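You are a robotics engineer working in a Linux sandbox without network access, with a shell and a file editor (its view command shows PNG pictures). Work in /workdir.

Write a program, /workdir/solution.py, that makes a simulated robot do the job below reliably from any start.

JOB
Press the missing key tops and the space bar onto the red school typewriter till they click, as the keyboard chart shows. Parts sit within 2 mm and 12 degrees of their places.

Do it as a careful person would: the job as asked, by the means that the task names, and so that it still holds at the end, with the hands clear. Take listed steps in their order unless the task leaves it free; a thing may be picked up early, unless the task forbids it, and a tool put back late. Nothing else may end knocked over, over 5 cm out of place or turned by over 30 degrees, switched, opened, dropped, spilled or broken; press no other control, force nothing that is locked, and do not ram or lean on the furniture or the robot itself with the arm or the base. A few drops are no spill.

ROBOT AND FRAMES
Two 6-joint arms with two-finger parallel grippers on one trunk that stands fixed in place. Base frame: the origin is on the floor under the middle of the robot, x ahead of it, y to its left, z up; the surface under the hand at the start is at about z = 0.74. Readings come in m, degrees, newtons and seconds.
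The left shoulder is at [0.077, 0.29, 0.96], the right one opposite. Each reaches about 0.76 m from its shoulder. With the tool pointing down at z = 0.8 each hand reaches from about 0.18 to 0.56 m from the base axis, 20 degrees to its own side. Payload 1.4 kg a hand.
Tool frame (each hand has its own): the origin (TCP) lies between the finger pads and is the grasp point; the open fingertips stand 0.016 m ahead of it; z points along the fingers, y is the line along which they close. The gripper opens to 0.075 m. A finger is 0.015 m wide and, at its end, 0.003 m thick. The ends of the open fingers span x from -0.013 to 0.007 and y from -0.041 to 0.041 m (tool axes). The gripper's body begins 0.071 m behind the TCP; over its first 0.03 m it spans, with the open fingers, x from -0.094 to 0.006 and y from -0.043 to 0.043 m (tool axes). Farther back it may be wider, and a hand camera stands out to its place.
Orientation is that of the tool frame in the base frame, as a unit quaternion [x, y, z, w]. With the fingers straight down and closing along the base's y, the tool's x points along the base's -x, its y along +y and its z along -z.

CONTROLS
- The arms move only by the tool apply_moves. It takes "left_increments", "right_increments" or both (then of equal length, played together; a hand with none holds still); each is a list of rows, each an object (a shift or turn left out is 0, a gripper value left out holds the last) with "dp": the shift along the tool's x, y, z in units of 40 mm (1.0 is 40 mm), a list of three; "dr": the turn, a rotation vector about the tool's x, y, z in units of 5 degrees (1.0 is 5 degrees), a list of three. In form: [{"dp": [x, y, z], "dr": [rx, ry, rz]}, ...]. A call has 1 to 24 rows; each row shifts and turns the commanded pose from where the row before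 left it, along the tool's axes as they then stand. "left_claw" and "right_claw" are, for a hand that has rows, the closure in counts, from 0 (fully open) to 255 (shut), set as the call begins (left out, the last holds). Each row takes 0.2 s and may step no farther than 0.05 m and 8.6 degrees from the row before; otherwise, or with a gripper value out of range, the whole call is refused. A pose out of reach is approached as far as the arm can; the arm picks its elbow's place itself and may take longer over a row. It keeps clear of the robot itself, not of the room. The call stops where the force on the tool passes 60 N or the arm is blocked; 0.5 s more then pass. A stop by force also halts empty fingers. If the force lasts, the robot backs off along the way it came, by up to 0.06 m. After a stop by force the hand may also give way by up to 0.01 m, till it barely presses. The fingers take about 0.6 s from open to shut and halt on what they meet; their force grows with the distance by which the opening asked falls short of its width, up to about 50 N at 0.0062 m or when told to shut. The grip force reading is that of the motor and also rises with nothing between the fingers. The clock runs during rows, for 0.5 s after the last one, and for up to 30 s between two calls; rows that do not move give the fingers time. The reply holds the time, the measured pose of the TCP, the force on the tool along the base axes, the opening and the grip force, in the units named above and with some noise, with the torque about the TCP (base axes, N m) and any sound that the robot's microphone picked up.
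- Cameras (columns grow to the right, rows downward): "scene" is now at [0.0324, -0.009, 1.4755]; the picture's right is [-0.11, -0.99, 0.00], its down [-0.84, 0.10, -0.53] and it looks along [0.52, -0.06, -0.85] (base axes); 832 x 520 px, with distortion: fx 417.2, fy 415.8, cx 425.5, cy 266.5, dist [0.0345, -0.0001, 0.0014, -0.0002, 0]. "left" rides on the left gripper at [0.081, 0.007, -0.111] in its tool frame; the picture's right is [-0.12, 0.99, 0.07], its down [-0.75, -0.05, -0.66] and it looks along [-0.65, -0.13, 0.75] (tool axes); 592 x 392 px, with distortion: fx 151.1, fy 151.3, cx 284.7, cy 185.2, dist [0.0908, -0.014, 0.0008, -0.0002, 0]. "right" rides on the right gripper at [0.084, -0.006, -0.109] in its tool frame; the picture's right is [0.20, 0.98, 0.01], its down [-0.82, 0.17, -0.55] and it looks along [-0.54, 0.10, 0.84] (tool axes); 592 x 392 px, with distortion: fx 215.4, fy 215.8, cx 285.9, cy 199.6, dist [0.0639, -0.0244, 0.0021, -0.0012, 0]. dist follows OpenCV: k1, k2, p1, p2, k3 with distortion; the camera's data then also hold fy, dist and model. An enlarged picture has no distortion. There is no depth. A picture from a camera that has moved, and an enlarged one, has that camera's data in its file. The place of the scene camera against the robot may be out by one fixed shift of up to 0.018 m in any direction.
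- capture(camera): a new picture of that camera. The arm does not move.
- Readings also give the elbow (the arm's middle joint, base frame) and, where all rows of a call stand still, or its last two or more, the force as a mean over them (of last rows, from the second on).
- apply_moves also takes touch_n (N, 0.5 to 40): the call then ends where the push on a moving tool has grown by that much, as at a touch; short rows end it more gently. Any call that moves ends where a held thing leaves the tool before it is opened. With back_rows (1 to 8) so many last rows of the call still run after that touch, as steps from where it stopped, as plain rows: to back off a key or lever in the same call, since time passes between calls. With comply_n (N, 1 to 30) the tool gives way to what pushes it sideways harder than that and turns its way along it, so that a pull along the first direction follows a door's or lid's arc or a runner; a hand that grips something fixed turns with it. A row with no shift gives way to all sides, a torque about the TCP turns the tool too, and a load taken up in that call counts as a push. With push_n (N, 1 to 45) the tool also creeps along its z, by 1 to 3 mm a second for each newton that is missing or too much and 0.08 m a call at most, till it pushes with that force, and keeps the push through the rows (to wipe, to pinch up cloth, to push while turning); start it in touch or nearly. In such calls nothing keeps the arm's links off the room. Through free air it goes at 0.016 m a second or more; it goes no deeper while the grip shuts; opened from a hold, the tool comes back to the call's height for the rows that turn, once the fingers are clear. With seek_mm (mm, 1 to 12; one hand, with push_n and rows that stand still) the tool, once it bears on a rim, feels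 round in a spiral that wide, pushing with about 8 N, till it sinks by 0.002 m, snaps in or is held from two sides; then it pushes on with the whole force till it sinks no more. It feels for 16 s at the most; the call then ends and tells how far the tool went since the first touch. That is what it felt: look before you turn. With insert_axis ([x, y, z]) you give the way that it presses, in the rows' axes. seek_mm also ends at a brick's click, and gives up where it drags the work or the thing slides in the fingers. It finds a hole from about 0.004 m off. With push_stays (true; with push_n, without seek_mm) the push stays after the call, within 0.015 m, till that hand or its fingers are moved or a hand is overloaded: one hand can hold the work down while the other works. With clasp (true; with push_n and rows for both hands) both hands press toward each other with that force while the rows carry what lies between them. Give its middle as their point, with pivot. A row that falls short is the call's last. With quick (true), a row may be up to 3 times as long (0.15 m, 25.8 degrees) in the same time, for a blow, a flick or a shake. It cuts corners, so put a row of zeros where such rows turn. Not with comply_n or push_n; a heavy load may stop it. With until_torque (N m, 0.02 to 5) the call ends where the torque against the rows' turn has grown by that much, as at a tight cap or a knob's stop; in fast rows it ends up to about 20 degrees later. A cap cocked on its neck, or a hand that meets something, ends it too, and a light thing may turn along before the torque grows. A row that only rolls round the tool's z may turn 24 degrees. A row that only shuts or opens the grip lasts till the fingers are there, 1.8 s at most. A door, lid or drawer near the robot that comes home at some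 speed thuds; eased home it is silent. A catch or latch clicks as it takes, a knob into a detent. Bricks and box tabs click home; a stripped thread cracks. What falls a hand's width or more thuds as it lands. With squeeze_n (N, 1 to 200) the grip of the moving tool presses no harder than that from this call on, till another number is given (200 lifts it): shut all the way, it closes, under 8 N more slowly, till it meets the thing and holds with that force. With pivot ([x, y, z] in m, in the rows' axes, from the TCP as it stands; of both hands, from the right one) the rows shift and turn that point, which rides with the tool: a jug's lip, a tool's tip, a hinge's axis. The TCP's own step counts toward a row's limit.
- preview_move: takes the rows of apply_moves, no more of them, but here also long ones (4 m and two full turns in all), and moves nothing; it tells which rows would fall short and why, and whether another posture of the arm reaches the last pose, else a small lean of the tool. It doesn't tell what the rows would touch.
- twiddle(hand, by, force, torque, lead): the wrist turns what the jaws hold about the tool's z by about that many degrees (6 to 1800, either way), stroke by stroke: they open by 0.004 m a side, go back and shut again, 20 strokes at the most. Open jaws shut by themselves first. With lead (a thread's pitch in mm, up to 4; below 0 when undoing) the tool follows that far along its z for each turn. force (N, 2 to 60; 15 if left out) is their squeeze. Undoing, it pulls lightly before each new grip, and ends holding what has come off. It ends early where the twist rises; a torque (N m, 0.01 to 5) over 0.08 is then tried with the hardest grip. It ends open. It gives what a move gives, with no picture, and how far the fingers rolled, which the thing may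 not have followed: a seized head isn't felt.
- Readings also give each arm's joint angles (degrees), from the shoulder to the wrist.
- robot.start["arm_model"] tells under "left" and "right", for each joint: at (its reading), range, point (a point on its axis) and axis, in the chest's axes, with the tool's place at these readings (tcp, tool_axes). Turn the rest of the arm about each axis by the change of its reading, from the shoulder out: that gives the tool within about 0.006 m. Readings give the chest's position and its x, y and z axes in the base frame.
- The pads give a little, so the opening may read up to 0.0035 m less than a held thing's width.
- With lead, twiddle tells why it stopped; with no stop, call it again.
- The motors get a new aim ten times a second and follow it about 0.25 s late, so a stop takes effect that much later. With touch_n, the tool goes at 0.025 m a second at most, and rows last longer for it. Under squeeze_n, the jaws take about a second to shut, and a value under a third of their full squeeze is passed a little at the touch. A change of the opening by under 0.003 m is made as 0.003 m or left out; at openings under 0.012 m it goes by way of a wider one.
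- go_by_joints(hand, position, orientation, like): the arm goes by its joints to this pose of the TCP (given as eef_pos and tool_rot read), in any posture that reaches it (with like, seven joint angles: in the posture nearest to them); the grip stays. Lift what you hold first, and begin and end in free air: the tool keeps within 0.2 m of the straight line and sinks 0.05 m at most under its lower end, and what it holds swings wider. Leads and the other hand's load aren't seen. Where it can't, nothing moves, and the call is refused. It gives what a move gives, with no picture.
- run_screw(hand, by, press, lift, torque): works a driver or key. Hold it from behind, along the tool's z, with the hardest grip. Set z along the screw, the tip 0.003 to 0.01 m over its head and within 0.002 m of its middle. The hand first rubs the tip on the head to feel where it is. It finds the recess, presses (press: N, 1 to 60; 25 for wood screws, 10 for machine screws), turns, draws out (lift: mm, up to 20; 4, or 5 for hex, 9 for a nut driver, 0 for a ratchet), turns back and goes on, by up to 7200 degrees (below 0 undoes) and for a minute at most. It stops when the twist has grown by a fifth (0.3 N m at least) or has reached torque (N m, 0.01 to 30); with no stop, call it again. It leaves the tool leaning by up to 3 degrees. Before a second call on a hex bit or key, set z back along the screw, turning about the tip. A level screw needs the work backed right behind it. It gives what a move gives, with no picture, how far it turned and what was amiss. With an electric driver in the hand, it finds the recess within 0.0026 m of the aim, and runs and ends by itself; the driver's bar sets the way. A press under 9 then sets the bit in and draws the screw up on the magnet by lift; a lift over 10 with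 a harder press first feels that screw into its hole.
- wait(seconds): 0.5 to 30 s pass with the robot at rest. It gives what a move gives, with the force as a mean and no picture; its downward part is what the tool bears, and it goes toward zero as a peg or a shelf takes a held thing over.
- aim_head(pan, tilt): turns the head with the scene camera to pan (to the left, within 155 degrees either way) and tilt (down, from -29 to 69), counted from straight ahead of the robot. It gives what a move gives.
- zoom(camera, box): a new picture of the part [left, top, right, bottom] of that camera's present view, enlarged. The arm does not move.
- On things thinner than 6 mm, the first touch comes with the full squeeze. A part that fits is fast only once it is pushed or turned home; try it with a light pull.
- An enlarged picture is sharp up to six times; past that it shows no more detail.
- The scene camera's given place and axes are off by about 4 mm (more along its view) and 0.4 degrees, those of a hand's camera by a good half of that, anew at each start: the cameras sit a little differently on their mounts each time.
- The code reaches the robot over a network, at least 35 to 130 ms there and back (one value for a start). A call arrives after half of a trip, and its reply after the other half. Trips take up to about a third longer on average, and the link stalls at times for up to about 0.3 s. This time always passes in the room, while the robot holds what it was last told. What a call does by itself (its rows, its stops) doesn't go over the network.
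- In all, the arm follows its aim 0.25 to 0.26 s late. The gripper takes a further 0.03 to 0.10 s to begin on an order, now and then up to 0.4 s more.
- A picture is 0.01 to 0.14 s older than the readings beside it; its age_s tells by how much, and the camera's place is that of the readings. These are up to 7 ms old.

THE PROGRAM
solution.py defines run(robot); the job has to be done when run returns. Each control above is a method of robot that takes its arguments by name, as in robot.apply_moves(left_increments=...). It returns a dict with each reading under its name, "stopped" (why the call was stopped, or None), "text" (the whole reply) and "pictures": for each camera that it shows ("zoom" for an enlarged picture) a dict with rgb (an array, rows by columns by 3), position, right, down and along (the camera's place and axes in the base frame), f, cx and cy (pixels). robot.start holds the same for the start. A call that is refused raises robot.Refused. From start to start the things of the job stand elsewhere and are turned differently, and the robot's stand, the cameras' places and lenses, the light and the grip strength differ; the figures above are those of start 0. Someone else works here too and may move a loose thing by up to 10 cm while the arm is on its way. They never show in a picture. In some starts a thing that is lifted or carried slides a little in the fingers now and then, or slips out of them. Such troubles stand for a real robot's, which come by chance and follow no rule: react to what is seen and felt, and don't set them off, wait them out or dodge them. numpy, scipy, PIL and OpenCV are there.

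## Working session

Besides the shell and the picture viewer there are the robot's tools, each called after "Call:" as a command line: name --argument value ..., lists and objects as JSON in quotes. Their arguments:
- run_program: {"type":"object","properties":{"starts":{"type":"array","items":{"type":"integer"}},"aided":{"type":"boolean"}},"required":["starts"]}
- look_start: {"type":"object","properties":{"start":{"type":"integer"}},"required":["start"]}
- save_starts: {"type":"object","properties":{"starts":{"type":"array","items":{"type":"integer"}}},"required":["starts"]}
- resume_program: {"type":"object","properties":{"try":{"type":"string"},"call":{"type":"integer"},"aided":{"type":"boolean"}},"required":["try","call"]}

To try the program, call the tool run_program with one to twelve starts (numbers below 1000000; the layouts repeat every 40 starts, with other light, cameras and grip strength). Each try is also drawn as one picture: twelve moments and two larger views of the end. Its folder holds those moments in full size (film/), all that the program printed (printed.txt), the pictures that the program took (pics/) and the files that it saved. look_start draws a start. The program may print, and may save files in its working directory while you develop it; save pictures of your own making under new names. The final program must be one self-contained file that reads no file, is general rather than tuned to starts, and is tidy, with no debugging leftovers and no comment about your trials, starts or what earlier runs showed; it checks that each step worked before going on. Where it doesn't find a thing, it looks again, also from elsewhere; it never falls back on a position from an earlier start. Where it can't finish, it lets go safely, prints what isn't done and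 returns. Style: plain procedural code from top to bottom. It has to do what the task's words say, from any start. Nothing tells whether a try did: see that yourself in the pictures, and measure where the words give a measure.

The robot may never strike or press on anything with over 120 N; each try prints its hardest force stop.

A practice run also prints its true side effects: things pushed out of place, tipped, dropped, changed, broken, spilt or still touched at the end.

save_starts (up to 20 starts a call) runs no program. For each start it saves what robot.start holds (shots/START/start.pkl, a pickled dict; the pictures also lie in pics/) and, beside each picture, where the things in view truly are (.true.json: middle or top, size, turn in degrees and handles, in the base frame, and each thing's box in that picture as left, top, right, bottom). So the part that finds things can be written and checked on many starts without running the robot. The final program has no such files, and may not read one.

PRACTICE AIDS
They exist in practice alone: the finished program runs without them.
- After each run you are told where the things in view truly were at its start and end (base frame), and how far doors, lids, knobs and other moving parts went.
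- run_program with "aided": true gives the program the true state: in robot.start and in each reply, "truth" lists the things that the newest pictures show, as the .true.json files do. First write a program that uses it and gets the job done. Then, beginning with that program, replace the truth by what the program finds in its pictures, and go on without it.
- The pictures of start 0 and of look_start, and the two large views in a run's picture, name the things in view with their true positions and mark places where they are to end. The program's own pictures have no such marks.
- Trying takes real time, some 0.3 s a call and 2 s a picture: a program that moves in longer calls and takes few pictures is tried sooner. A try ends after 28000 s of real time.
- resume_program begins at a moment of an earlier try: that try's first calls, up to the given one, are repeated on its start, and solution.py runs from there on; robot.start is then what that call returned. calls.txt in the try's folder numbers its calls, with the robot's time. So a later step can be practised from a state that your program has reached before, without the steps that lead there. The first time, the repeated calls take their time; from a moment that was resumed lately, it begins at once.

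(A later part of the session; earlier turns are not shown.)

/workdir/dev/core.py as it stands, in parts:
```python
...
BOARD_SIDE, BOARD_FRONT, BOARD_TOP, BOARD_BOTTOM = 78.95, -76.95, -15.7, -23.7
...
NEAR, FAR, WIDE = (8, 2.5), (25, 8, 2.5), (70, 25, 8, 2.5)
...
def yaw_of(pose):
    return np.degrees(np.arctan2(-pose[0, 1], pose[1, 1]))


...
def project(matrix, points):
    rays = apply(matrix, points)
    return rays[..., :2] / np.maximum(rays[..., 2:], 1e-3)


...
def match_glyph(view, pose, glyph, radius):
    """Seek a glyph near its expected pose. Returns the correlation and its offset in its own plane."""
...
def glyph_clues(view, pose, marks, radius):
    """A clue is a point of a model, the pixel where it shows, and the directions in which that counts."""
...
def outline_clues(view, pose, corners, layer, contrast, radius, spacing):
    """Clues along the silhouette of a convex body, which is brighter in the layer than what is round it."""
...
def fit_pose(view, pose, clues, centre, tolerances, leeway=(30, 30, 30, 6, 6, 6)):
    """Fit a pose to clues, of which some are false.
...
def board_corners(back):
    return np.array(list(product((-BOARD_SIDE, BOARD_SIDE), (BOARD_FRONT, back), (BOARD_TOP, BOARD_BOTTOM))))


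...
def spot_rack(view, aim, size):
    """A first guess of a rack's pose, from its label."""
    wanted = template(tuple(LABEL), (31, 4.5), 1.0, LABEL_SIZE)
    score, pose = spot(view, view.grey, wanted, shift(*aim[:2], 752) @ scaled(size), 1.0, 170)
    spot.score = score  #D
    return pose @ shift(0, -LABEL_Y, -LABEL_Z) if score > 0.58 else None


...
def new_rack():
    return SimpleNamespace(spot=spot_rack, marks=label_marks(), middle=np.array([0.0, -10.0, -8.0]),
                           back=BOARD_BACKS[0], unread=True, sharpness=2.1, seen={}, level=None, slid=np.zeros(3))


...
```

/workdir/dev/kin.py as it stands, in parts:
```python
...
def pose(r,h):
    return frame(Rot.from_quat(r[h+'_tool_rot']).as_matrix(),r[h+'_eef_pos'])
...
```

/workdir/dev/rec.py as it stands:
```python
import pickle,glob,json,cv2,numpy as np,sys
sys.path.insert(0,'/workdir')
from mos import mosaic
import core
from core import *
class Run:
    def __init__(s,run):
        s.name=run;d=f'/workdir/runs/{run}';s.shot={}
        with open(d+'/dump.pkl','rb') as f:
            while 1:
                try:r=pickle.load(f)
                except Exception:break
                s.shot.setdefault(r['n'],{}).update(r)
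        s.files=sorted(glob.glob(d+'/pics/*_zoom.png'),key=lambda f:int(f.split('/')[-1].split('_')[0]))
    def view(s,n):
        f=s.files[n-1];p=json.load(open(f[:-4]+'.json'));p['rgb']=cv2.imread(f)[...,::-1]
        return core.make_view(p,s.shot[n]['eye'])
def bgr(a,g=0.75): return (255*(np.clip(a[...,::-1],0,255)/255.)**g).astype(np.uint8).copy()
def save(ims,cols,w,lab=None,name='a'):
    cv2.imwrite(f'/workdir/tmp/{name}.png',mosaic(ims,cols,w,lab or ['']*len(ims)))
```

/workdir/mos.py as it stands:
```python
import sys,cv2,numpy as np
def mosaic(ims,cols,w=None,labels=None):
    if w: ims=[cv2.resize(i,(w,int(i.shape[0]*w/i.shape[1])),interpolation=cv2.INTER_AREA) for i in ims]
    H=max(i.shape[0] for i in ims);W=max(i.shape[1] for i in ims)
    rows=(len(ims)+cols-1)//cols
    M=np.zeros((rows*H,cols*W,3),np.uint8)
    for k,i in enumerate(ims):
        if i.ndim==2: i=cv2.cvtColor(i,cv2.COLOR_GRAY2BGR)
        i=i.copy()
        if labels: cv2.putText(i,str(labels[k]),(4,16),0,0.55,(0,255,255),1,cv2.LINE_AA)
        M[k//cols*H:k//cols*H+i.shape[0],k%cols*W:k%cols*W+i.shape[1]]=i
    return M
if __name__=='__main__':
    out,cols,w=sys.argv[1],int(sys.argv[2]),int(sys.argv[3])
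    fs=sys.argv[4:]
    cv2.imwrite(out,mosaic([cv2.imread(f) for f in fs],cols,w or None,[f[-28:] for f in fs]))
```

```bash
cd /workdir && python3 dev/sm.py '036_*' | cut -c1-220
```

```text
== 036_start107 0.9965 drags 16 A' sp' SH N A B' B V F' F X' Z SH L K J' H' G F D S A | -x5 45x1 8x15
  109.3 STROKES [598.29  #77-89  the fingers found no hold to slide it by
  193.1 STROKES [628.84  #103-115  the fingers found no hold to slide it by
  226.3 STROKES [628.94  #116-128  the fingers found no hold to slide it by
  259.7 STROKES [629.26  #129-141  the fingers found no hold to slide it by
  292.8 STROKES [628.79  #142-154  the fingers found no hold to slide it by
  325.4 STROKES [629.23  #155-167  the fingers found no hold to slide it by
  358.9 STROKES [628.84  #168-180  the fingers found no hold to slide it by
  391.9 STROKES [628.81  #181-193  the fingers found no hold to slide it by
  425.4 STROKES [628.81  #194-206  the fingers found no hold to slide it by
  458.8 STROKES [629.38  #207-219  the fingers found no hold to slide it by
  492.4 STROKES [628.99  #220-232  the fingers found no hold to slide it by
  525.5 STROKES [629.17  #233-245  the fingers found no hold to slide it by
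  723.9 FETCH M [ 415.65 #314-339 0.55 0.6 0.66 it fell, and how it lies could not be made out
  771.2 FETCH M [ 440.34 #348-377 0.58 0.59 0.79 it fell and could not be picked up
  830.0 FETCH M [ 440.69 #386-410 0.52 0.59 0.62 it fell, and how it lies could not be made out
  873.8 FETCH M [ 440.7  #419-443 0.58 0.6 0.62 it fell, and how it lies could not be made out
  919.6 FETCH M [ 440.86 #452-476 0.58 0.59 0.63 it fell, and how it lies could not be made out
  965.6 FETCH M [ 440.89 #485-509 0.58 0.59 0.64 it fell, and how it lies could not be made out
  1011.7 FETCH M [ 440.7 #518-542 0.58 0.59 0.63 it fell, and how it lies could not be made out
  1057.6 FETCH M [ 440.5 #551-575 0.58 0.59 0.62 it fell, and how it lies could not be made out
  1103.3 FETCH M [ 440.7 #584-608 0.58 0.59 0.63 it fell, and how it lies could not be made out
  1149.0 FETCH M [ 440.7 #617-641 0.58 0.59 0.65 it fell, and how it lies could not be made out
  1194.5 FETCH M [ 440.4 #650-674 0.58 0.59 0.62 it fell, and how it lies could not be made out
  1240.3 FETCH M [ 440.5 #683-707 0.58 0.59 0.65 it fell, and how it lies could not be made out
  1286.5 FETCH M [ 440.7 #716-740 0.58 0.59 0.63 it fell, and how it lies could not be made out
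  1588.6 FETCH C [ 458.5 #859-888 0.55 0.52 0.77 it fell and could not be picked up
  1655.0 FETCH C [ 441.6 #897-911 0.4 0.47 it slipped from the fingers
  1681.6 FETCH C [ 462.5 #920-959 0.4 0.47 1.06 1.13 
  1831.1 FETCH X [536.38 #985-1006 0.49 0.46 it fell and could not be picked up
  1858.7 FETCH X [527.19 #1008-1029 0.48 0.47 it fell and could not be picked up
  1887.2 FETCH X [527.18 #1031-1052 0.48 0.47 it fell and could not be picked up
  1915.8 FETCH X [526.97 #1054-1075 0.48 0.47 it slipped from the fingers
  1942.8 FETCH X [523.5  #1077-1098 0.49 0.47 it fell and could not be picked up
  1969.0 FETCH X [527.18 #1100-1121 0.48 0.47 it fell and could not be picked up
  2002.2 FETCH X [527.32 #1123-1144 0.48 0.47 it fell and could not be picked up
  2031.0 FETCH X [526.96 #1146-1167 0.48 0.47 it fell and could not be picked up
  2057.2 FETCH X [527.12 #1169-1190 0.49 0.47 it slipped from the fingers
  2084.8 FETCH X [523.9  #1192-1213 0.48 0.47 it fell and could not be picked up
  2113.3 FETCH X [527.11 #1215-1236 0.48 0.47 it fell and could not be picked up
  2140.2 FETCH X [527.2  #1238-1259 0.49 0.47 it fell and could not be picked up
  2311.2 FETCH J [ 488.4 #1327-1358 0.58 0.58 1.14 
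  2425.0 FETCH H [ 444.7 #1387-1418 0.56 0.6 1.13 
== 036_start19 0.9557 drags 13 sp' SH M' N B V C X Z SH L K J H' G F D S A' | 20x15 30x1 40x1 8x2
  253.3 STROKES [533.89  #136-148  the fingers found no hold to slide it by
  289.4 STROKES [ 538.39 #149-161  the fingers found no hold to slide it by
  318.0 STROKES [ 538.47 #162-174  the fingers found no hold to slide it by
  1114.6 PART K l q0 l36 #464-471  the hand could not be brought to its place i0.97/0.0
== 036_start33 0.9899 drags 5 sp' SH M' N B V' C' X Z' SH' L' K J' H' G F' D' S A' | 20x3 40x1 8x15
  280.6 PART space bar r q90 l15 #133-136  the hand could not be brought to its place
  335.3 PART SHIFT r q0 l24 #151-166 0:3.3 0:3.3 0:3.1  i0.93/-0.23
== 036_start41 drags 0  | 
== 036_start43 0.9321 drags 4 sp' SH' M' J' F' H' A' A' A' A' A' A' N B' B' B' B' B' B' B' | 8x2
  252.0 PART space bar r q90 l35 #89-94  it slipped from the fingers
  285.9 PART SHIFT r q90 l30 #95-99  it slipped from the fingers i0.95/-0.15
  304.8 FETCH SHIFT [449 #100-122 0.3 0.59 it fell and could not be picked up
  344.3 FETCH SHIFT [ 41 #123-145 0.46 0.55 it fell and could not be picked up
  376.4 FETCH SHIFT [ 38 #146-168 0.56 0.54 it fell and could not be picked up
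  412.4 FETCH SHIFT [ 38 #169-191 0.56 0.54 it fell and could not be picked up
  444.5 FETCH SHIFT [ 38 #192-214 0.56 0.54 it fell and could not be picked up
  476.8 FETCH SHIFT [ 38 #215-237 0.56 0.54 it fell and could not be picked up
  509.5 FETCH SHIFT [ 38 #238-260 0.56 0.54 it fell and could not be picked up
  541.8 FETCH SHIFT [ 38 #261-283 0.56 0.54 it fell and could not be picked up
  577.7 FETCH SHIFT [ 38 #284-306 0.56 0.54 it fell and could not be picked up
  610.0 FETCH SHIFT [ 38 #307-329 0.56 0.54 it fell and could not be picked up
  642.2 FETCH SHIFT [ 38 #330-352 0.56 0.54 it fell and could not be picked up
  674.4 FETCH SHIFT [ 38 #353-375 0.56 0.54 it fell and could not be picked up
  706.1 FETCH SHIFT [ 38 #376-398 0.56 0.55 it fell and could not be picked up
  813.0 FETCH J [455.6 - #425-433 0.09 it fell and was not found
  822.3 FETCH J [455.6 - #434-442 0.31 the hand did not get there
  844.9 FETCH J [455.6 - #443-451 0.03 it fell and was not found
  853.9 FETCH J [455.6 - #?-?  the hand did not get there
  866.2 FETCH J [455.6 - #452-460 0.19 the hand did not get there
  885.8 FETCH J [455.6 - #461-469 0.13 it fell and was not found
  895.6 FETCH J [455.6 - #?-?  the hand did not get there
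  906.9 FETCH J [455.6 - #?-?  the hand did not get there
  915.3 FETCH J [455.6 - #?-?  the hand did not get there
  927.1 FETCH J [455.6 - #471-478 0.03 it fell and was not found
  936.1 FETCH J [455.6 - #479-487 0.09 it fell and was not found
  947.0 FETCH J [455.6 - #488-496 0.13 it fell and was not found
  959.8 FETCH J [455.6 - #498-505 0.37 the hand did not get there
  1029.7 FETCH F [47.63  #545-554 1.11 
  1095.3 FETCH H [ 47.63 #593-602 0.93 
  1124.8 FETCH F [ 352.2 #607-625 0.49 0.5 it fell and could not be picked up
  1151.5 FETCH F [ 359.0 #627-645 0.54 0.52 it fell and could not be picked up
  1178.2 FETCH F [ 360.8 #647-665 0.54 0.52 it fell and could not be picked up
  1204.9 FETCH F [ 361.7 #667-685 0.54 0.52 it fell and could not be picked up
  1231.4 FETCH F [ 360.9 #687-705 0.54 0.52 it fell and could not be picked up
  1258.3 FETCH F [ 360.7 #707-725 0.55 0.52 it fell and could not be picked up
  1285.3 FETCH F [ 361.5 #727-745 0.55 0.52 it fell and could not be picked up
  1312.0 FETCH F [ 360.5 #747-765 0.55 0.52 it fell and could not be picked up
  1339.0 FETCH F [ 361.3 #767-785 0.55 0.51 it fell and could not be picked up
  1365.5 FETCH F [ 361.4 #787-805 0.54 0.52 it fell and could not be picked up
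  1392.2 FETCH F [ 361.7 #807-825 0.54 0.52 it fell and could not be picked up
  1463.0 FETCH A [  0.   #864-873 1.14 
  1523.5 FETCH A [ 19.25 #?-?  the hand did not get there
  1529.5 FETCH A [ 19.25 #897-906 1.14 
  1586.9 FETCH A [ 16.78 #944-953 1.13 
  1651.7 FETCH A [ 17.81 #994-1003 1.13 
  1720.4 FETCH A [ 17.27 #1042-1066 1.06 1.13 
  1811.3 FETCH A [ 24.54 #?-?  the hand did not get there
  1817.5 FETCH A [ 24.54 #1089-1098 1.06 
  1923.4 FETCH B [-47.63 #1154-1163 1.12 
  1987.1 FETCH B [ 20.08 #1202-1211 1.11 
  2048.4 FETCH B [ 17.29 #1249-1258 1.1 
  2104.3 FETCH B [ 21.15 #1280-1289 1.1 
  2163.4 FETCH B [ 20.43 #?-?  the hand did not get there
  2168.5 FETCH B [ 20.43 #1314-1323 1.11 
  2230.6 FETCH B [ 22.28 #1362-1371 1.11 
== 036_start48 0.9472 drags 2 A sp' A SH M N B V C X Z SH L K J H G F D S A | -x7 30x1 8x17
  741.5 PART F r q0 l28 #328-346 0:4.1 0:4.0 0:2.6  i0.97/-0.52
  854.0 PART A r q0 l40 #384-402 0:6.3 0:6.1 0:3.7 0:1.1 pop i0.96/-0.07
== 036_start59 0.9612 drags 14 sp' SH M' N' N B V' V C X Z' SH' L' L K' K J H' G' G F D' S' A' | 20x6 45x1 8x11
  440.6 STROKES [457.68  #268-280  the fingers found no hold to slide it by
  477.9 STROKES [466.95  #281-293  the fingers found no hold to slide it by
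  507.8 STROKES [468.74  #294-306  the fingers found no hold to slide it by
  538.7 STROKES [468.9 - #307-319  the fingers found no hold to slide it by
  569.3 STROKES [468.94  #320-332  the fingers found no hold to slide it by
  600.4 STROKES [468.59  #333-345  the fingers found no hold to slide it by
  631.5 STROKES [468.43  #346-358  the fingers found no hold to slide it by
  662.5 STROKES [468.8   #359-371  the fingers found no hold to slide it by
  805.6 PRESS M r q0 l24 #415-420 snap i0.71/1.3 i0.6/0.4 i0.85/0.03
== 036_start62 0.9672 drags 0 sp' SH M N B V C X Z SH L K J H G F D S A' | -x1 20x1 8x17
  96.0 PART SHIFT r q0 l28 #45-62 0:3.2 0:3.2 0:2.8  i0.94/-0.24
  647.3 PART F r q0 l40 #285-300 0:4.3 0:4.3 0:3.3 0:2.8  i0.97/-0.55
== 036_start63 1.0078 drags 4 A sp' A SH M N B V C X Z SH L K J H G F D S A | 20x1 30x1 8x17
== 036_start68 0.9310 drags 2 A sp' A SH M N B V C X Z SH L K J H G F D S A | -x5 30x1 45x1 8x16
  218.2 PART SHIFT r q0 l28 #97-116 0:4.0 0:4.1 0:3.4 0:3.3 1.5:3.2 1.5:2.4  i0.93/-0.5
  290.8 PART N l q0 l40 #137-140 limit at 72  the hand did not get there the hand did not get there i0.94/0.11
  317.4 FETCH N [ 0.   4 #141-150 1.12 
  335.8 PART N l q-90 l35 #?-?  it is out of reach
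  378.9 PART V l q0 l40 #167-170 limit at 70  the hand did not get there the hand did not get there i0.98/-0.09
  405.9 FETCH V [-47.63  #171-180 0.61 it fell, and how it lies could not be made out
  427.1 FETCH V [473.9   #182-189 0.09 it fell and was not found
  435.5 FETCH V [473.9   #191-212 0.16 0.16 it fell and could not be picked up
  463.9 FETCH V [470.27  #214-221 0.08 it fell and was not found
  470.8 FETCH V [470.27  #223-244 0.16 0.16 it fell and could not be picked up
  499.5 FETCH V [469.8   #246-253 0.08 it fell and was not found
  506.5 FETCH V [469.8   #255-276 0.16 0.17 it fell and could not be picked up
  535.0 FETCH V [470.8   #278-285 0.1 it fell and was not found
  541.9 FETCH V [470.8   #287-308 0.16 0.16 it fell and could not be picked up
  570.4 FETCH V [470.23  #310-317 0.06 it fell and was not found
  577.3 FETCH V [470.23  #319-340 0.17 0.17 it fell and could not be picked up
  605.5 FETCH V [470.04  #349-349 0.07 it fell and was not found
  612.1 FETCH V [470.04  #351-372 0.16 0.15 it fell and could not be picked up
== 036_start73 0.9782 drags 7 sp' SH' M N B V' C X Z' SH' L' K J H' G F' D' S A' | -x2 20x3 8x13
  401.1 PART space bar r q90 l15 #168-205 0:3.5 0:2.0  the hand could not be brought to its place the hand could not be brought to its place the hand could not be brought to its place
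  1199.6 PART H r q90 l5 #476-479  lost from sight i0.96/-0.19
  1416.0 PART A r q90 l10 #564-582 0:6.4 0:6.0 0:5.9 0:1.9 snap i0.95/-0.35
== 036_start99 0.9734 drags 11 sp' SH M' N' N B V' V C X Z' SH' L' L K' K J H' G' G F D' S' A' | 20x3 8x16
  606.8 PRESS M r q0 l24 #260-265 snap i0.74/1.2 i0.68/0.19 i0.81/-0.02
  663.2 PART N r q0 l28 #281-297 0:2.5  i0.69/-0.27 i0.62/-0.16 i0.89/-0.31
  702.9 PRESS N r q0 l24 #298-302 snap i0.73/1.32 i0.68/0.06 i0.78/0.07
  740.9 PRESS B r q0 l24 #316-321 snap i0.72/1.48 i0.69/0.15 i0.74/0.13
  816.5 PRESS V r q0 l24 #346-354 snap i0.64/1.16 i0.66/1.09 i0.92/1.06 i0.63/0.14 i0.66/0.11 i0.91/0.01
  861.6 PRESS C r q0 l24 #368-376 snap i0.67/1.31 i0.62/1.31 i0.95/1.41 i0.65/0.14 i0.63/0.06 i0.9/0.15
  903.9 PRESS X r q0 l24 #388-396 snap i0.59/1.51 i0.65/1.61 i0.95/1.28 i0.59/0.3 i0.61/0.34 i0.96/0.19
  954.9 PRESS Z r q0 l24 #409-417 snap i0.67/1.19 i0.63/1.27 i0.84/1.26 i0.53/0.27 i0.67/0.26 i0.91/0.27
  980.3 PART SHIFT l q-90 l35 #418-432 0:5.1 0:5.1 0:3.0  i0.96/0.14
```

```bash
cd /workdir && head -40 runs/036_start41/log.txt | cut -c1-150 | awk '{printf "%s | ", $0} NR%3==0{print ""}'; cat dev/sh.py dev/lg.sh
```

```text
   4.5 spot #1 spot_rack 0.83 |    4.5 spot #3 spot_rack 0.53 |    4.5 spot #4 spot_keyboard 0.72 | 
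   4.5 found #5 (24, 24, 0, 0, 0.53) [ 491.72 -126.83  734.16] -81.02 |    4.5 spot #5 spot_rack 0.49 |    4.5 spot #6 spot_rack 0.48 | 
   4.5 spot #7 spot_rack 0.73 |    4.5 spot #9 spot_rack 0.48 |    4.5 spot #10 spot_rack 0.48 | 
  10.0 spot #11 spot_rack 0.84 |   10.0 spot #13 spot_rack 0.51 |   10.0 spot #14 spot_rack 0.51 | 
  10.0 spot #15 spot_rack 0.56 |   10.0 spot #16 spot_rack 0.53 |   10.0 spot #17 spot_rack 0.82 | 
  10.0 spot #19 spot_rack 0.76 |   15.9 spot #21 spot_rack 0.5 |   15.9 spot #22 spot_rack 0.54 | 
  15.9 spot #23 spot_rack 0.52 |   15.9 spot #24 spot_rack 0.51 |   15.9 spot #25 spot_rack 0.52 | 
  15.9 spot #26 spot_rack 0.49 |   15.9 spot #27 spot_rack 0.47 |   22.2 spot #28 spot_rack 0.52 | 
  22.2 spot #29 spot_rack 0.5 |   22.2 spot #30 spot_rack 0.57 |   22.2 spot #31 spot_rack 0.56 | 
  22.2 spot #32 spot_rack 0.56 |   22.2 spot #33 spot_rack 0.51 |   22.2 spot #34 spot_rack 0.51 | 
  27.8 spot #35 spot_rack 0.48 |   27.8 spot #36 spot_rack 0.53 |   27.8 spot #37 spot_rack 0.45 | 
  27.8 spot #38 spot_rack 0.38 |   27.8 spot #39 spot_rack 0.48 |   27.8 spot #40 spot_rack 0.48 | 
  27.8 spot #41 spot_rack 0.5 |   32.9 spot #42 spot_rack 0.83 |   32.9 spot #44 spot_rack 0.54 | 
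  32.9 spot #45 spot_rack 0.49 | # usage: sh.py cols width RUN n n RUN n ...
import sys,cv2,numpy as np,glob
sys.path.insert(0,'/workdir/dev')
from rec import Run
cols,w=int(sys.argv[1]),int(sys.argv[2]);ims=[]
for a in sys.argv[3:]:
    if '_' in a: R=Run(a);continue
    ns=range(int(a.split('-')[0]),int(a.split('-')[-1])+1)
    for n in ns:
        im=np.ascontiguousarray(R.view(n).rgb.astype(np.uint8)[...,::-1]);im=cv2.resize(im,(w,int(w*392/592)),interpolation=cv2.INTER_AREA)
        cv2.putText(im,'%s #%d'%(R.name[-7:],n),(3,14),0,.5,(0,255,255));ims.append(im)
while len(ims)%cols: ims.append(ims[0]*0)
cv2.imwrite('/workdir/tmp/a.png',np.vstack([np.hstack(ims[i:i+cols]) for i in range(0,len(ims),cols)]))
#!/bin/bash
awk -v a=$2 -v b=$3 '$1+0>=a && $1+0<=b' /workdir/runs/$1/log.txt | sed -E "s/ +/ /g; s/\[ /[/g; s/ \]/]/g; s/'stopped': //; s/stopped in row [0-9]+ \([a-z]+ hand\)://; s/the (left|right) tool went since the first touch/went/" | cut -c1-${4:-150}
```

```bash
cd /workdir && dev/lg.sh 036_start68 288 320 200
```

```text
 288.5 ! {'heard': 'snap'}
 288.5 touched [-0.14 0.28 0.18] [-2.3, 0.1, 10.0] #135 (16, 16, 0, 0, 0.1) [0.1, -0.3, -0.9]
 290.8 inspect #136 0.97 [-0.1 -0.01 0.] -0.0
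 290.8 SEATED M True
 290.8 PART N left 33.92 0.0 40.0 [-73.99 -105.05] 22.95
 298.5 approach 35 #137 (9, 9, 46, 46, 0.05) [-1.4, -6.6, 7.1]
 298.5 inspect #137 0.94 [-0.07 0.22 0.] 0.11
 300.1 align 9 [-1.18 1.24 0.12] [0.07 0.57 -0.13] #138 (8, 8, 49, 50, 0.06) [0.8, -0.2, -0.2] m1 a0
 301.6 align 0 [-0.1 0.1 -0.39] [-0.03 -0.13 0.16] #139 (9, 10, 45, 46, 0.05) [-0.1, 0.2, 0.1] m1 a0
 304.2 gripped 13.3 13.31 6.1 [2.3 0.48 12.11] [0.03 0.13 0.21] #140 (8, 8, 45, 45, 0.06) [0.2, -0.2, 0.0]
 310.4 ! {' the arm was blocked (hand on something outside); '}
 310.4 SETBACK the hand did not get there
 315.2 ! {' the force on the tool passed its limit at 72 N (the readings are from after the stop); '}
 315.2 SETBACK the hand did not get there
 317.4 FETCH N [0. 41.69 0.]
 319.4 approach 35 #141 (13, 13, 57, 57, 0.06) [-5.4, -0.3, 1.9]
```

```bash
cd /workdir && cat dev/rec.py; python3 dev/sh.py 3 480 036_start41 1 2 12 18 20 8; grep -n "" runs/036_start68/calls.txt | awk -F'[: ]+' '{print}' | sed -n '1,2p'
```

```text
import pickle,glob,json,cv2,numpy as np,sys
sys.path.insert(0,'/workdir')
from mos import mosaic
import core
from core import *
class Run:
    def __init__(s,run):
        s.name=run;d=f'/workdir/runs/{run}';s.shot={}
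        with open(d+'/dump.pkl','rb') as f:
            while 1:
                try:r=pickle.load(f)
                except Exception:break
                s.shot.setdefault(r['n'],{}).update(r)
        s.files=sorted(glob.glob(d+'/pics/*_zoom.png'),key=lambda f:int(f.split('/')[-1].split('_')[0]))
    def view(s,n):
        f=s.files[n-1];p=json.load(open(f[:-4]+'.json'));p['rgb']=cv2.imread(f)[...,::-1]
        return core.make_view(p,s.shot[n]['eye'])
def bgr(a,g=0.75): return (255*(np.clip(a[...,::-1],0,255)/255.)**g).astype(np.uint8).copy()
def save(ims,cols,w,lab=None,name='a'):
    cv2.imwrite(f'/workdir/tmp/{name}.png',mosaic(ims,cols,w,lab or ['']*len(ims)))
1:1 2.0 s apply_moves
2:2 4.2 s apply_moves
```

View /workdir/tmp/a.png

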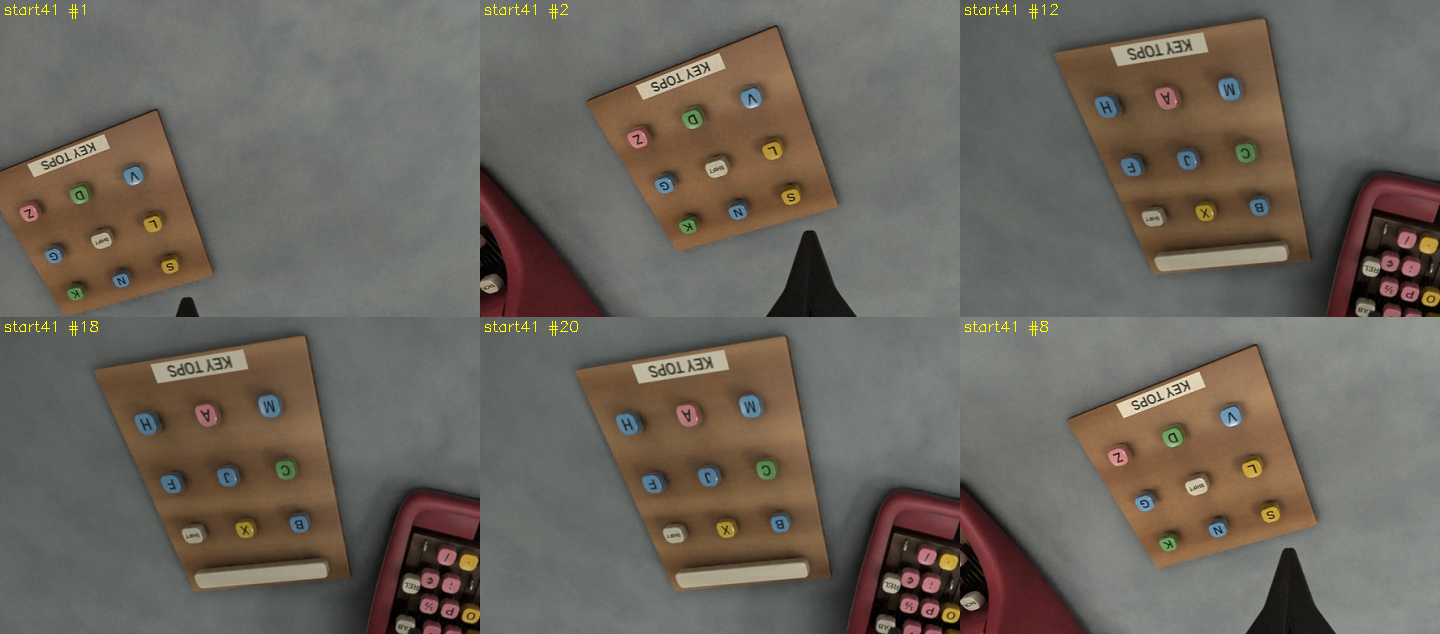

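```bash
cd /workdir/dev && cat > t30.py <<'EOF'
from rec import *
R=Run('036_start41')
ims=[]
for n,aim in ((1,(337,298,770)),(11,(337,-298,770))):
    v=R.view(n);pose=spot_rack(v,np.array(aim),.97);v=R.view(n+1);r=new_rack()
    print(pose[:3,3],yaw_of(pose))
    im=bgr(v.rgb)
    for p in project(v.matrix@pose,board_corners(r.back)): cv2.circle(im,tuple(np.int32(p)),3,(0,0,255),-1)
    for radii in (FAR,WIDE):
        P=pose
        for radius in radii:
            clues = glyph_clues(v, P, r.marks, radius);g=len(clues)
            edges = outline_clues(v, P, board_corners(r.back), v.warmth, 0.1, radius, 7)
            clues += [clue for clue in edges if clue[0][2] > BOARD_TOP - 1 and (clue[0][1] < 60)]
            P, agree, doubt = fit_pose(v, P, clues, r.middle, np.geomspace(1.5 * radius, max(0.7, radius / 8), 4))
            print(radius,agree[:g].sum(),g,agree[g:].sum(),len(agree)-g,doubt,P[:3,3],P[:3,2],[round(match_glyph(v,P@pl,gl,radius)[0],2) for gl,pl in r.marks])
    for p in project(v.matrix@P,board_corners(r.back)): cv2.circle(im,tuple(np.int32(p)),2,(0,255,0),-1)
    for c in clues: cv2.circle(im,tuple(np.int32(c[1])),1,(255,255,0),-1)
    ims.append(im)
save(ims,2,700)
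EOF
python3 t30.py
```

```text
[384.34 177.2  766.89] -82.22222222222221
25 7 7 19 19 2.069642941297953 [385.03 173.59 763.2 ] [-0.04 -0.02  0.97] [0.95, 0.92, 0.94, 0.82, 0.92, 0.87, 0.89]
8 7 7 19 19 2.856510168027324 [384.57 174.08 765.07] [-0.04 -0.03  0.97] [0.95, 0.92, 0.94, 0.82, 0.92, 0.87, 0.89]
2.5 7 7 19 19 2.944132035936969 [384.79 173.81 764.14] [-0.04 -0.03  0.97] [0.94, 0.94, 0.96, 0.83, 0.91, 0.87, 0.87]
70 7 7 17 19 1.0024674327261396 [385.34 173.39 762.  ] [-0.03 -0.02  0.97] [0.95, 0.91, 0.94, 0.82, 0.92, 0.86, 0.89]
25 7 7 19 19 2.0794385406834377 [385.   173.62 763.32] [-0.04 -0.03  0.97] [0.95, 0.92, 0.94, 0.83, 0.92, 0.87, 0.89]
8 7 7 19 19 2.8547363242734236 [384.58 174.06 764.99] [-0.04 -0.03  0.97] [0.95, 0.92, 0.94, 0.82, 0.92, 0.87, 0.89]
2.5 7 7 19 19 2.9435145283855477 [384.79 173.81 764.12] [-0.04 -0.03  0.97] [0.94, 0.94, 0.96, 0.83, 0.91, 0.87, 0.87]
[ 367.86 -391.44  766.89] -66.34920634920636
25 7 7 19 19 2.201742206176978 [ 368.62 -394.58  762.23] [-0.03 -0.02  0.97] [0.93, 0.91, 0.92, 0.81, 0.91, 0.84, 0.86]
8 7 7 42 42 1.7211934577829673 [ 364.62 -387.4   783.78] [ 0.   -0.1   0.97] [0.89, 0.87, 0.88, 0.79, 0.9, 0.8, 0.87]
2.5 6 7 42 42 2.018148389882519 [ 364.63 -387.4   783.55] [ 0.   -0.1   0.97] [0.91, 0.89, 0.91, 0.83, 0.93, 0.84, 0.89]
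70 7 7 15 19 1.0835207747966722 [ 368.52 -394.16  763.31] [-0.02 -0.02  0.97] [0.92, 0.9, 0.92, 0.81, 0.92, 0.83, 0.86]
25 7 7 42 42 1.3730635881751618 [ 365.42 -388.97  779.27] [-0.01 -0.08  0.97] [0.9, 0.87, 0.89, 0.79, 0.9, 0.79, 0.86]
8 7 7 42 42 1.7156102332665664 [ 364.87 -387.91  782.34] [-0.   -0.09  0.97] [0.9, 0.87, 0.88, 0.79, 0.89, 0.8, 0.87]
2.5 6 7 42 42 2.01027622769137 [ 364.63 -387.4   783.52] [ 0.   -0.09  0.97] [0.91, 0.89, 0.91, 0.83, 0.93, 0.84, 0.89]
```

View /workdir/tmp/a.png

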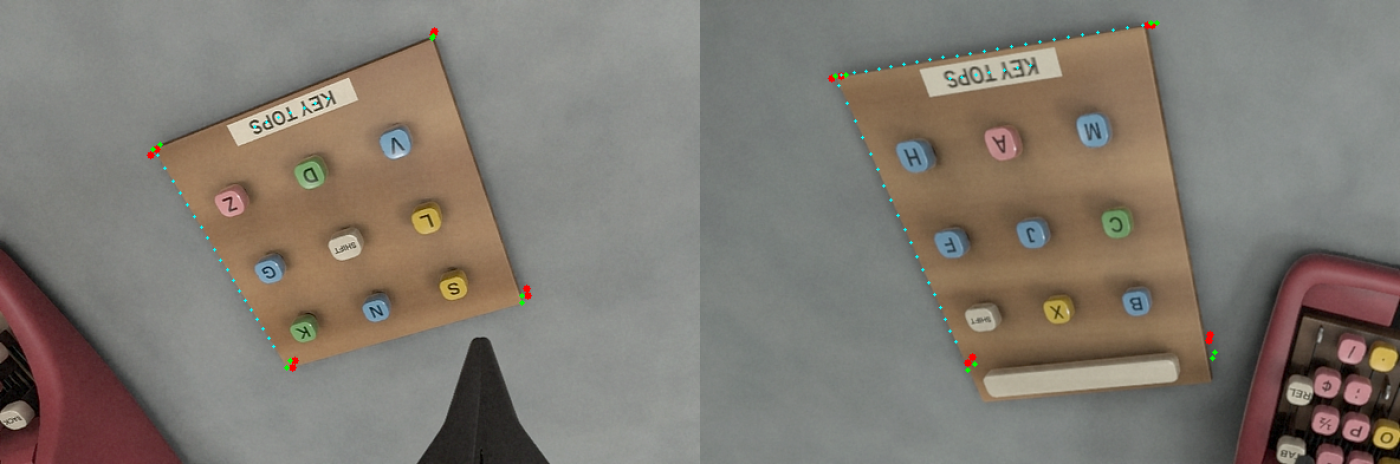

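```bash
cd /workdir && dev/lg.sh 036_start43 236 305 150; grep -n "limit at" runs/036_start43/log.txt | cut -c1-100
```

```text
 236.1 haul 5 [-31.58 6.24 3.92] [-7.04 1.73 4.49] 9.6 [10.4, -1.1, -14.0] 3.0
 237.1 haul 4 [-39.8 12.04 4.83] [-9.3 0.68 4.84] 9.6 [10.3, 1.0, -12.9] 2.2
 238.1 haul 3 [-48.29 17.82 5.66] [-11.63 -0.68 5.62] 9.6 [13.5, 0.1, -13.9] 2.5
 239.2 haul 2 [-57.1 22.46 6.29] [-13.88 -2.45 6.58] 9.6 [15.4, -0.4, -13.7] 2.7
 240.2 haul 1 [-65.37 22.25 7.13] [-15.65 -2.91 8.22] 9.6 [17.7, 0.9, -12.8] 2.9
 241.4 haul 0 [-70.42 18.4 8.22] [-16.99 -3.43 9.92] 9.6 [16.8, 2.2, -13.2] 3.0
 243.7 eased 9.6 [0.6, 4.4, -3.6] [-0.19, 0.08, -0.15]
 252.0 overlook left #88 (24, 24, 0, 0, 0.09) [-15.8, 3.3, 2.4]
 252.0 slid [433.16 4.73 746.18] -93.62 #88 (24, 24, 0, 0, 0.09) [-15.8, 3.3, 2.4] ([0.429, 0.02, 0.805], -88.0)
 252.0 STROKES [433.16 4.73 746.18] -93.62 [] 121.21 43.82
 252.0 PART space bar right 14.14 90.0 35.0 [8. -124.6] 44.12
 271.9 approach 35 #89 (11, 11, 21, 22, 0.22) [-8.5, -7.9, 19.8]
 273.8 align 9 [-1.72 -0.42 0.54] [-0.15 0.41 0.47] #90 (9, 10, 15, 18, 0.23) [1.7, 0.4, 0.4] m1 a0
 275.4 align 0 [-0.88 -1.96 -1.9] [-0.17 0.08 0.17] #91 (8, 8, 15, 15, 0.29) [0.7, 2.6, -0.0] m1 a0
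 277.0 align 0 [-0.46 0.02 2.17] [0.11 -0.04 -0.1] #92 (6, 7, 13, 15, 0.28) [0.2, -1.0, -0.5] m1 a1
 278.5 align 0 [-0.25 0.57 -0.66] [0.09 -0. -0.12] #93 (7, 7, 13, 14, 0.29) [-0.6, 0.6, -0.1] m1 a2
 281.3 gripped 14.2 13.98 6.4 [-24.83 0.06 30.38] [-0.09 -0.05 -0.11] #94 (7, 7, 14, 16, 0.28) [-0.2, 0.5, 0.1]
 285.9 ! {' the held thing left the tool; '}
 285.9 SETBACK it slipped from the fingers
 285.9 PART SHIFT right 28.52 90.0 30.0 [111.05 -106.2] 44.8
 288.1 approach 35 #95 (15, 16, 51, 57, 0.1) [2.1, -3.5, -5.5]
 288.1 inspect #95 0.95 [0.19 -0.25 0.] -0.15
 290.1 align 9 [-1.2 -3.87 3.24] [-0.27 -0.5 0.31] #96 (13, 14, 48, 50, 0.1) [1.8, 4.5, -1.8] m1 a0
 291.7 align 9 [0.89 -0.95 -0.04] [0.18 -0.2 0.3] #97 (12, 12, 46, 49, 0.1) [-0.1, 0.8, 0.5] m1 a1
 293.2 align 0 [0.28 -0.53 0.13] [0.11 -0.23 -0.37] #98 (12, 12, 41, 45, 0.11) [-0.4, 1.5, -0.5] m1 a0
 296.0 gripped 12.5 12.12 5.6 [1.23 -0.35 11.65] [-0.29 0.12 -0.23] #99 (12, 12, 43, 48, 0.1) [-0.0, 0.1, 0.2]
 302.5 ! {' the held thing left the tool; '}
 302.5 SETBACK it slipped from the fingers
 304.8 FETCH SHIFT [449.9 -0.2 851.9]
776:1521.3   ! {'stopped': 'stopped in row 2 (right hand): the force on the tool passed its limit at
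779:1527.3   ! {'stopped': 'stopped in row 16 (right hand): the force on the tool passed its limit a
927:1809.1   ! {'stopped': 'stopped in row 6 (right hand): the force on the tool passed its limit at
1096:2102.0   ! {'stopped': 'stopped in row 7 (right hand): the force on the tool passed its limit a
1125:2161.2   ! {'stopped': 'stopped in row 6 (right hand): the force on the tool passed its limit a
1128:2166.2   ! {'stopped': 'stopped in row 11 (right hand): the force on the tool passed its limit 
```

```bash
cd /workdir && dev/lg.sh 036_start107 700 724 150;  dev/lg.sh 036_start107 1570 1589 150; python3 dev/sh.py 4 370 036_start43 89 91 93 94 036_start107 310-313
```

```text
 702.8 approach 22 #300 (17, 19, 0, 0, 0.17) [-2.0, -3.2, -4.9]
 702.8 inspect #300 0.94 [0.2 1.87 0.] 1.65
 704.5 align 6 [0.82 -0.83 0.99] [0.24 -0.07 -0.27] #301 (16, 18, 0, 0, 0.18) [-0.4, 0.6, 0.5] m1 a0
 706.8 ! {'heard': 'snap'}
 706.8 touched [0.65 -1.09 -0.17] [-2.1, 2.5, 7.1] #302 (16, 17, 0, 0, 0.19) [0.3, -0.2, -0.8]
 709.1 inspect #303 0.96 [-0.05 0.22 0.] 0.18
 709.1 SEATED SHIFT True
 709.1 PART M right 22.47 90.0 30.0 [36.95 -105.05] 95.2
 718.1 approach 35 #304 (8, 11, 50, 50, 0.07) [7.3, -5.8, -4.0]
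 718.1 inspect #304 0.0 [0. 0. 0.] 0.0
 719.5 inspect #305 0.43 [-0.25 0.44 0.] 0.27
 721.6 inspect #306 0.0 [0. 0. 0.] 0.0
 721.6 SETBACK it is no longer in its place
 723.9 FETCH M [415.65 -263.44 758.74]
1570.3 align 8.5 [0.43 0.27 0.01] [0.06 0.13 -0.23] #845 (14, 14, 45, 50, 0.07) [-0.4, -0.2, 0.2] m1 a1
1570.3 held #846 13.8 10.3 0.8 [-0.17 0.04 0.]
1571.9 lower 0 [0.48 -0.16 1.77] [0.05 0.07 0.14] [0.2, 0.5, 0.9] #847 (14, 14, 43, 43, 0.07) [-0.1, 0.3, -0.1]
1573.6 released [-0.7, -0.1, 1.0] 18.7
1575.3 PART C right 27.3 90.0 30.0 [46.87 -86.35] 128.21
1582.7 approach 35 #848 (8, 9, 56, 56, 0.06) [3.7, -4.1, -0.5]
1582.7 inspect #848 0.35 [0.23 -2.07 0.] -0.0
1584.2 inspect #849 0.23 [2.49 -2.03 0.] -2.39
1586.2 inspect #850 0.28 [-2.91 -3.66 0.] 3.36
1586.2 SETBACK it is no longer in its place
1588.6 FETCH C [458.54 -265.57 759.46]
```

View /workdir/tmp/a.png

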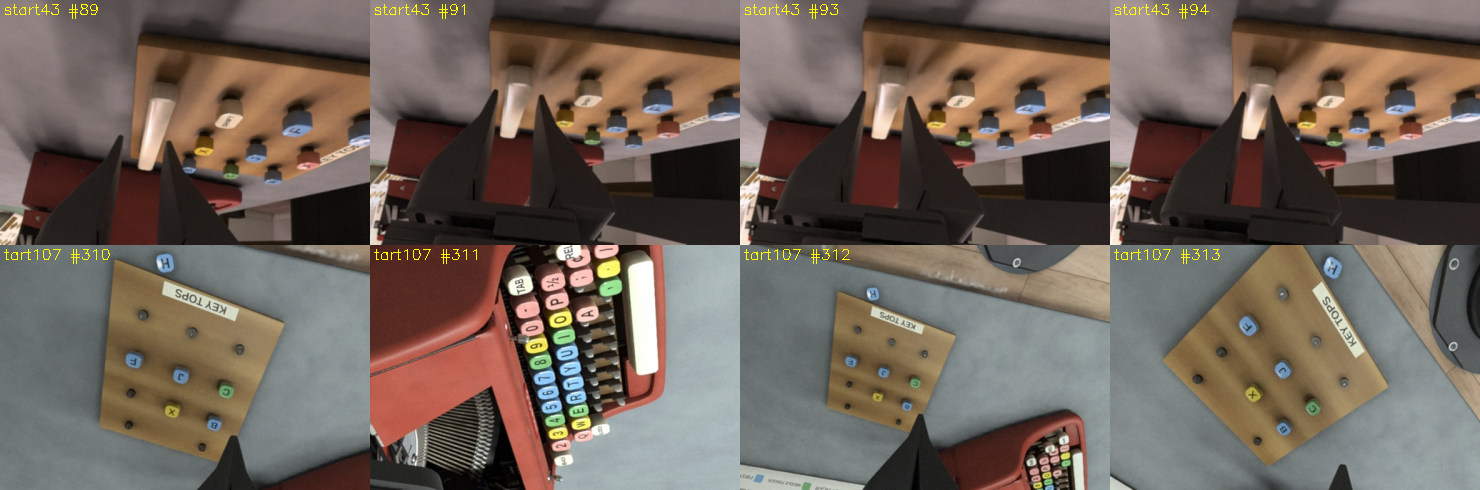

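```bash
cd /workdir && dev/lg.sh 036_start107 590 640 130 | grep -v align; python3 dev/sh.py 4 370 036_start107 78 80 87 88 89 247 276 278
```

```text
 593.7 overlook right #261 (14, 15, 38, 38, 0.12) [-0.5, -7.4, -7.7]
 603.0 at handle [-0. -43.65 4.76] 20.0 [-1. 0. 0.68] [-1.4, -0.3, 0.2] #267 (12, 12, 38, 38, 0.08) [0.3, 0.7, 0.0]
 606.2 hold #269 8.4 [-1.0, 0.5, -0.6]
 607.5 haul 2 [-0.1 -0.3 0.1] [-0. -0. 0.] 7.7 [-0.7, 1.2, 1.1] -0.1
 608.5 haul 1 [-0.59 -0.24 1.3] [-0.01 0.23 -0.12] 7.7 [1.7, 0.4, -1.4] 0.8
 609.4 haul 0 [1.53 -1.28 0.74] [-0.01 0.45 -0.23] 7.7 [1.3, 0.0, -3.0] 2.5
 610.2 eased 7.7 [2.5, -0.6, -1.5] [-0.07, 0.05, -0.03]
 611.8 ! {'heard': 'thud, thud'}
 616.0 overlook right #270 (12, 13, 38, 38, 0.13) [3.6, -9.6, -7.4]
 616.0 slid [451.05 -312.34 748.57] -95.0 #270 (12, 13, 38, 38, 0.13) [3.6, -9.6, -7.4] ([0.636, -0.02, 0.809], -139.0)
 616.0 PART space bar right 21.86 90.0 35.0 [8. -124.6] 93.41
 619.8 approach 35 #271 (13, 13, 24, 24, 0.16) [-6.1, 3.0, 15.0]
 627.1 gripped 14.4 14.95 4.0 [0.94 0.26 12.15] [0.08 -0.33 0.26] #275 (13, 13, 20, 22, 0.14) [-0.4, 0.2, -0.1]
 633.4 approach 45 #276 (18, 19, 0, 0, 0.12) [3.3, -0.9, -0.1]
 639.8 lower 0 [-0.73 0.25 2.59] [-0.16 0.31 -0.07] [-2.9, -1.7, 0.3] #280 (15, 16, 0, 0, 0.09) [-0.2, 0.1, -0.1]
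```

View /workdir/tmp/a.png

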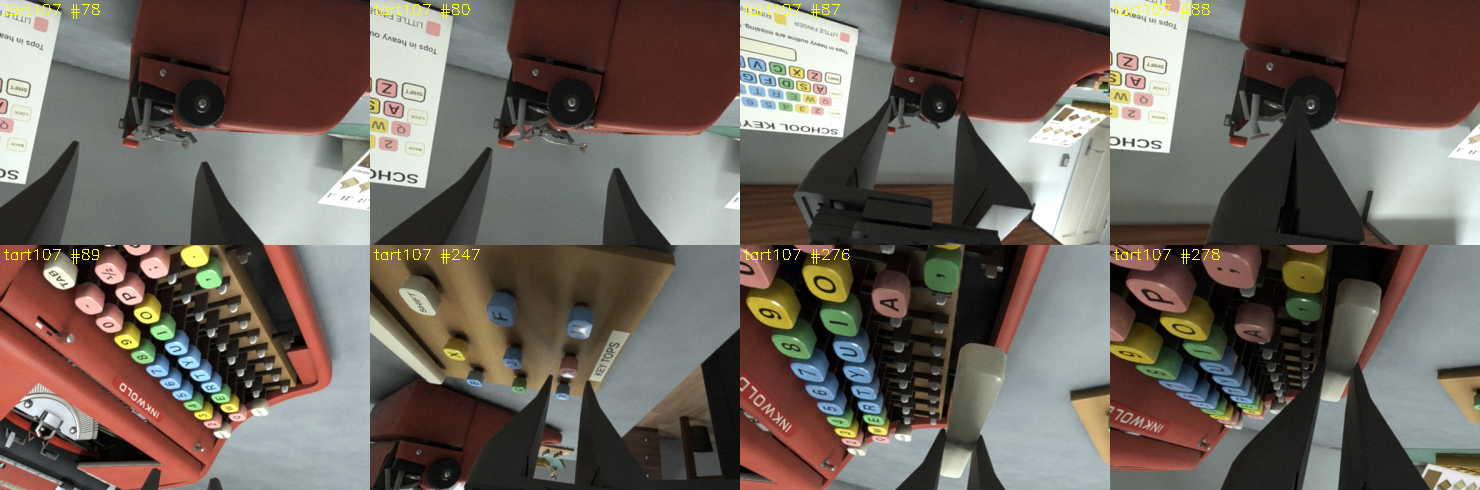

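```bash
cd /workdir && python3 dev/sh.py 3 480 036_start107 268-270; grep -h -A1 "eased [6-8]\." runs/0[23]*/log.txt | cut -c1-90 | grep -v "^--" | paste - - | cut -c1-120 | tail -12; awk '$2>606 && $2<617' runs/036_start107/calls.txt
```

```text
 409.7  eased 7.7 [0.0, -0.3, -0.2] [-0.03, 0.02, -0.01]	 415.7  overlook right #152 (13, 15, 38, 38, 0.12) [4.0, -9.6, 
 153.2  eased 8.1 [-0.7, -0.7, 3.1] [-0.1, -0.3, -0.02]	 159.0  overlook right #96 (22, 22, 0, 0, 0.35) [4.0, 0.1, -4.4]
 185.2  eased 8.4 [-1.0, -0.2, 2.3] [-0.15, -0.28, -0.03]	 190.9  overlook right #105 (22, 22, 0, 0, 0.36) [5.0, 0.2, -3
 229.2  eased 7.0 [-0.6, 3.0, 12.8] [0.06, -0.02, 0.01]	 235.1   LOST #115 (1, 1, 0, 0, 22.86) None
 282.0  eased 6.0 [-0.9, 2.6, 19.2] [0.13, 0.03, -0.03]	 288.3  overlook left #130 (16, 16, 0, 0, 0.62) [0.8, 4.8, -58.9
1179.6  eased 6.1 [-1.2, 0.7, 11.9] [0.08, 0.0, 0.03]	1186.1   LOST #552 (0, 0, 0, 0, inf) None
 610.2  eased 7.7 [2.5, -0.6, -1.5] [-0.07, 0.05, -0.03]	 611.8   ! {'heard': 'thud, thud'}
1783.5  eased 7.7 [-1.5, -0.3, -1.1] [0.0, -0.03, 0.02]	1789.3  overlook right #969 (9, 10, 73, 73, 0.12) [1.7, -9.5, -6
 128.0  eased 7.6 [1.0, -0.1, -1.9] [0.01, 0.0, 0.01]	 133.8  overlook right #67 (14, 15, 38, 38, 0.12) [4.7, -11.8, -4.
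 176.2  eased 7.8 [-0.6, 0.4, -1.6] [0.01, -0.02, -0.01]	 182.0  overlook right #80 (14, 15, 38, 38, 0.11) [-4.4, -1.4, 
 979.4  eased 7.8 [0.2, -0.8, -2.0] [0.01, 0.04, 0.03]	 985.6  overlook right #421 (7, 7, 73, 73, 0.12) [-7.6, -0.8, -6.
 138.3  eased 7.7 [0.9, -0.3, 1.0] [-0.01, -0.01, 0.0]	 144.0  overlook right #68 (11, 15, 38, 38, 0.14) [2.1, -1.1, 1.4
548 606.2 s apply_moves
549 606.3 s zoom
550 607.5 s apply_moves
551 608.5 s apply_moves
552 609.4 s apply_moves
553 610.2 s apply_moves
554 611.8 s apply_moves
555 614.5 s apply_moves
556 616.0 s apply_moves
557 616.1 s zoom
```

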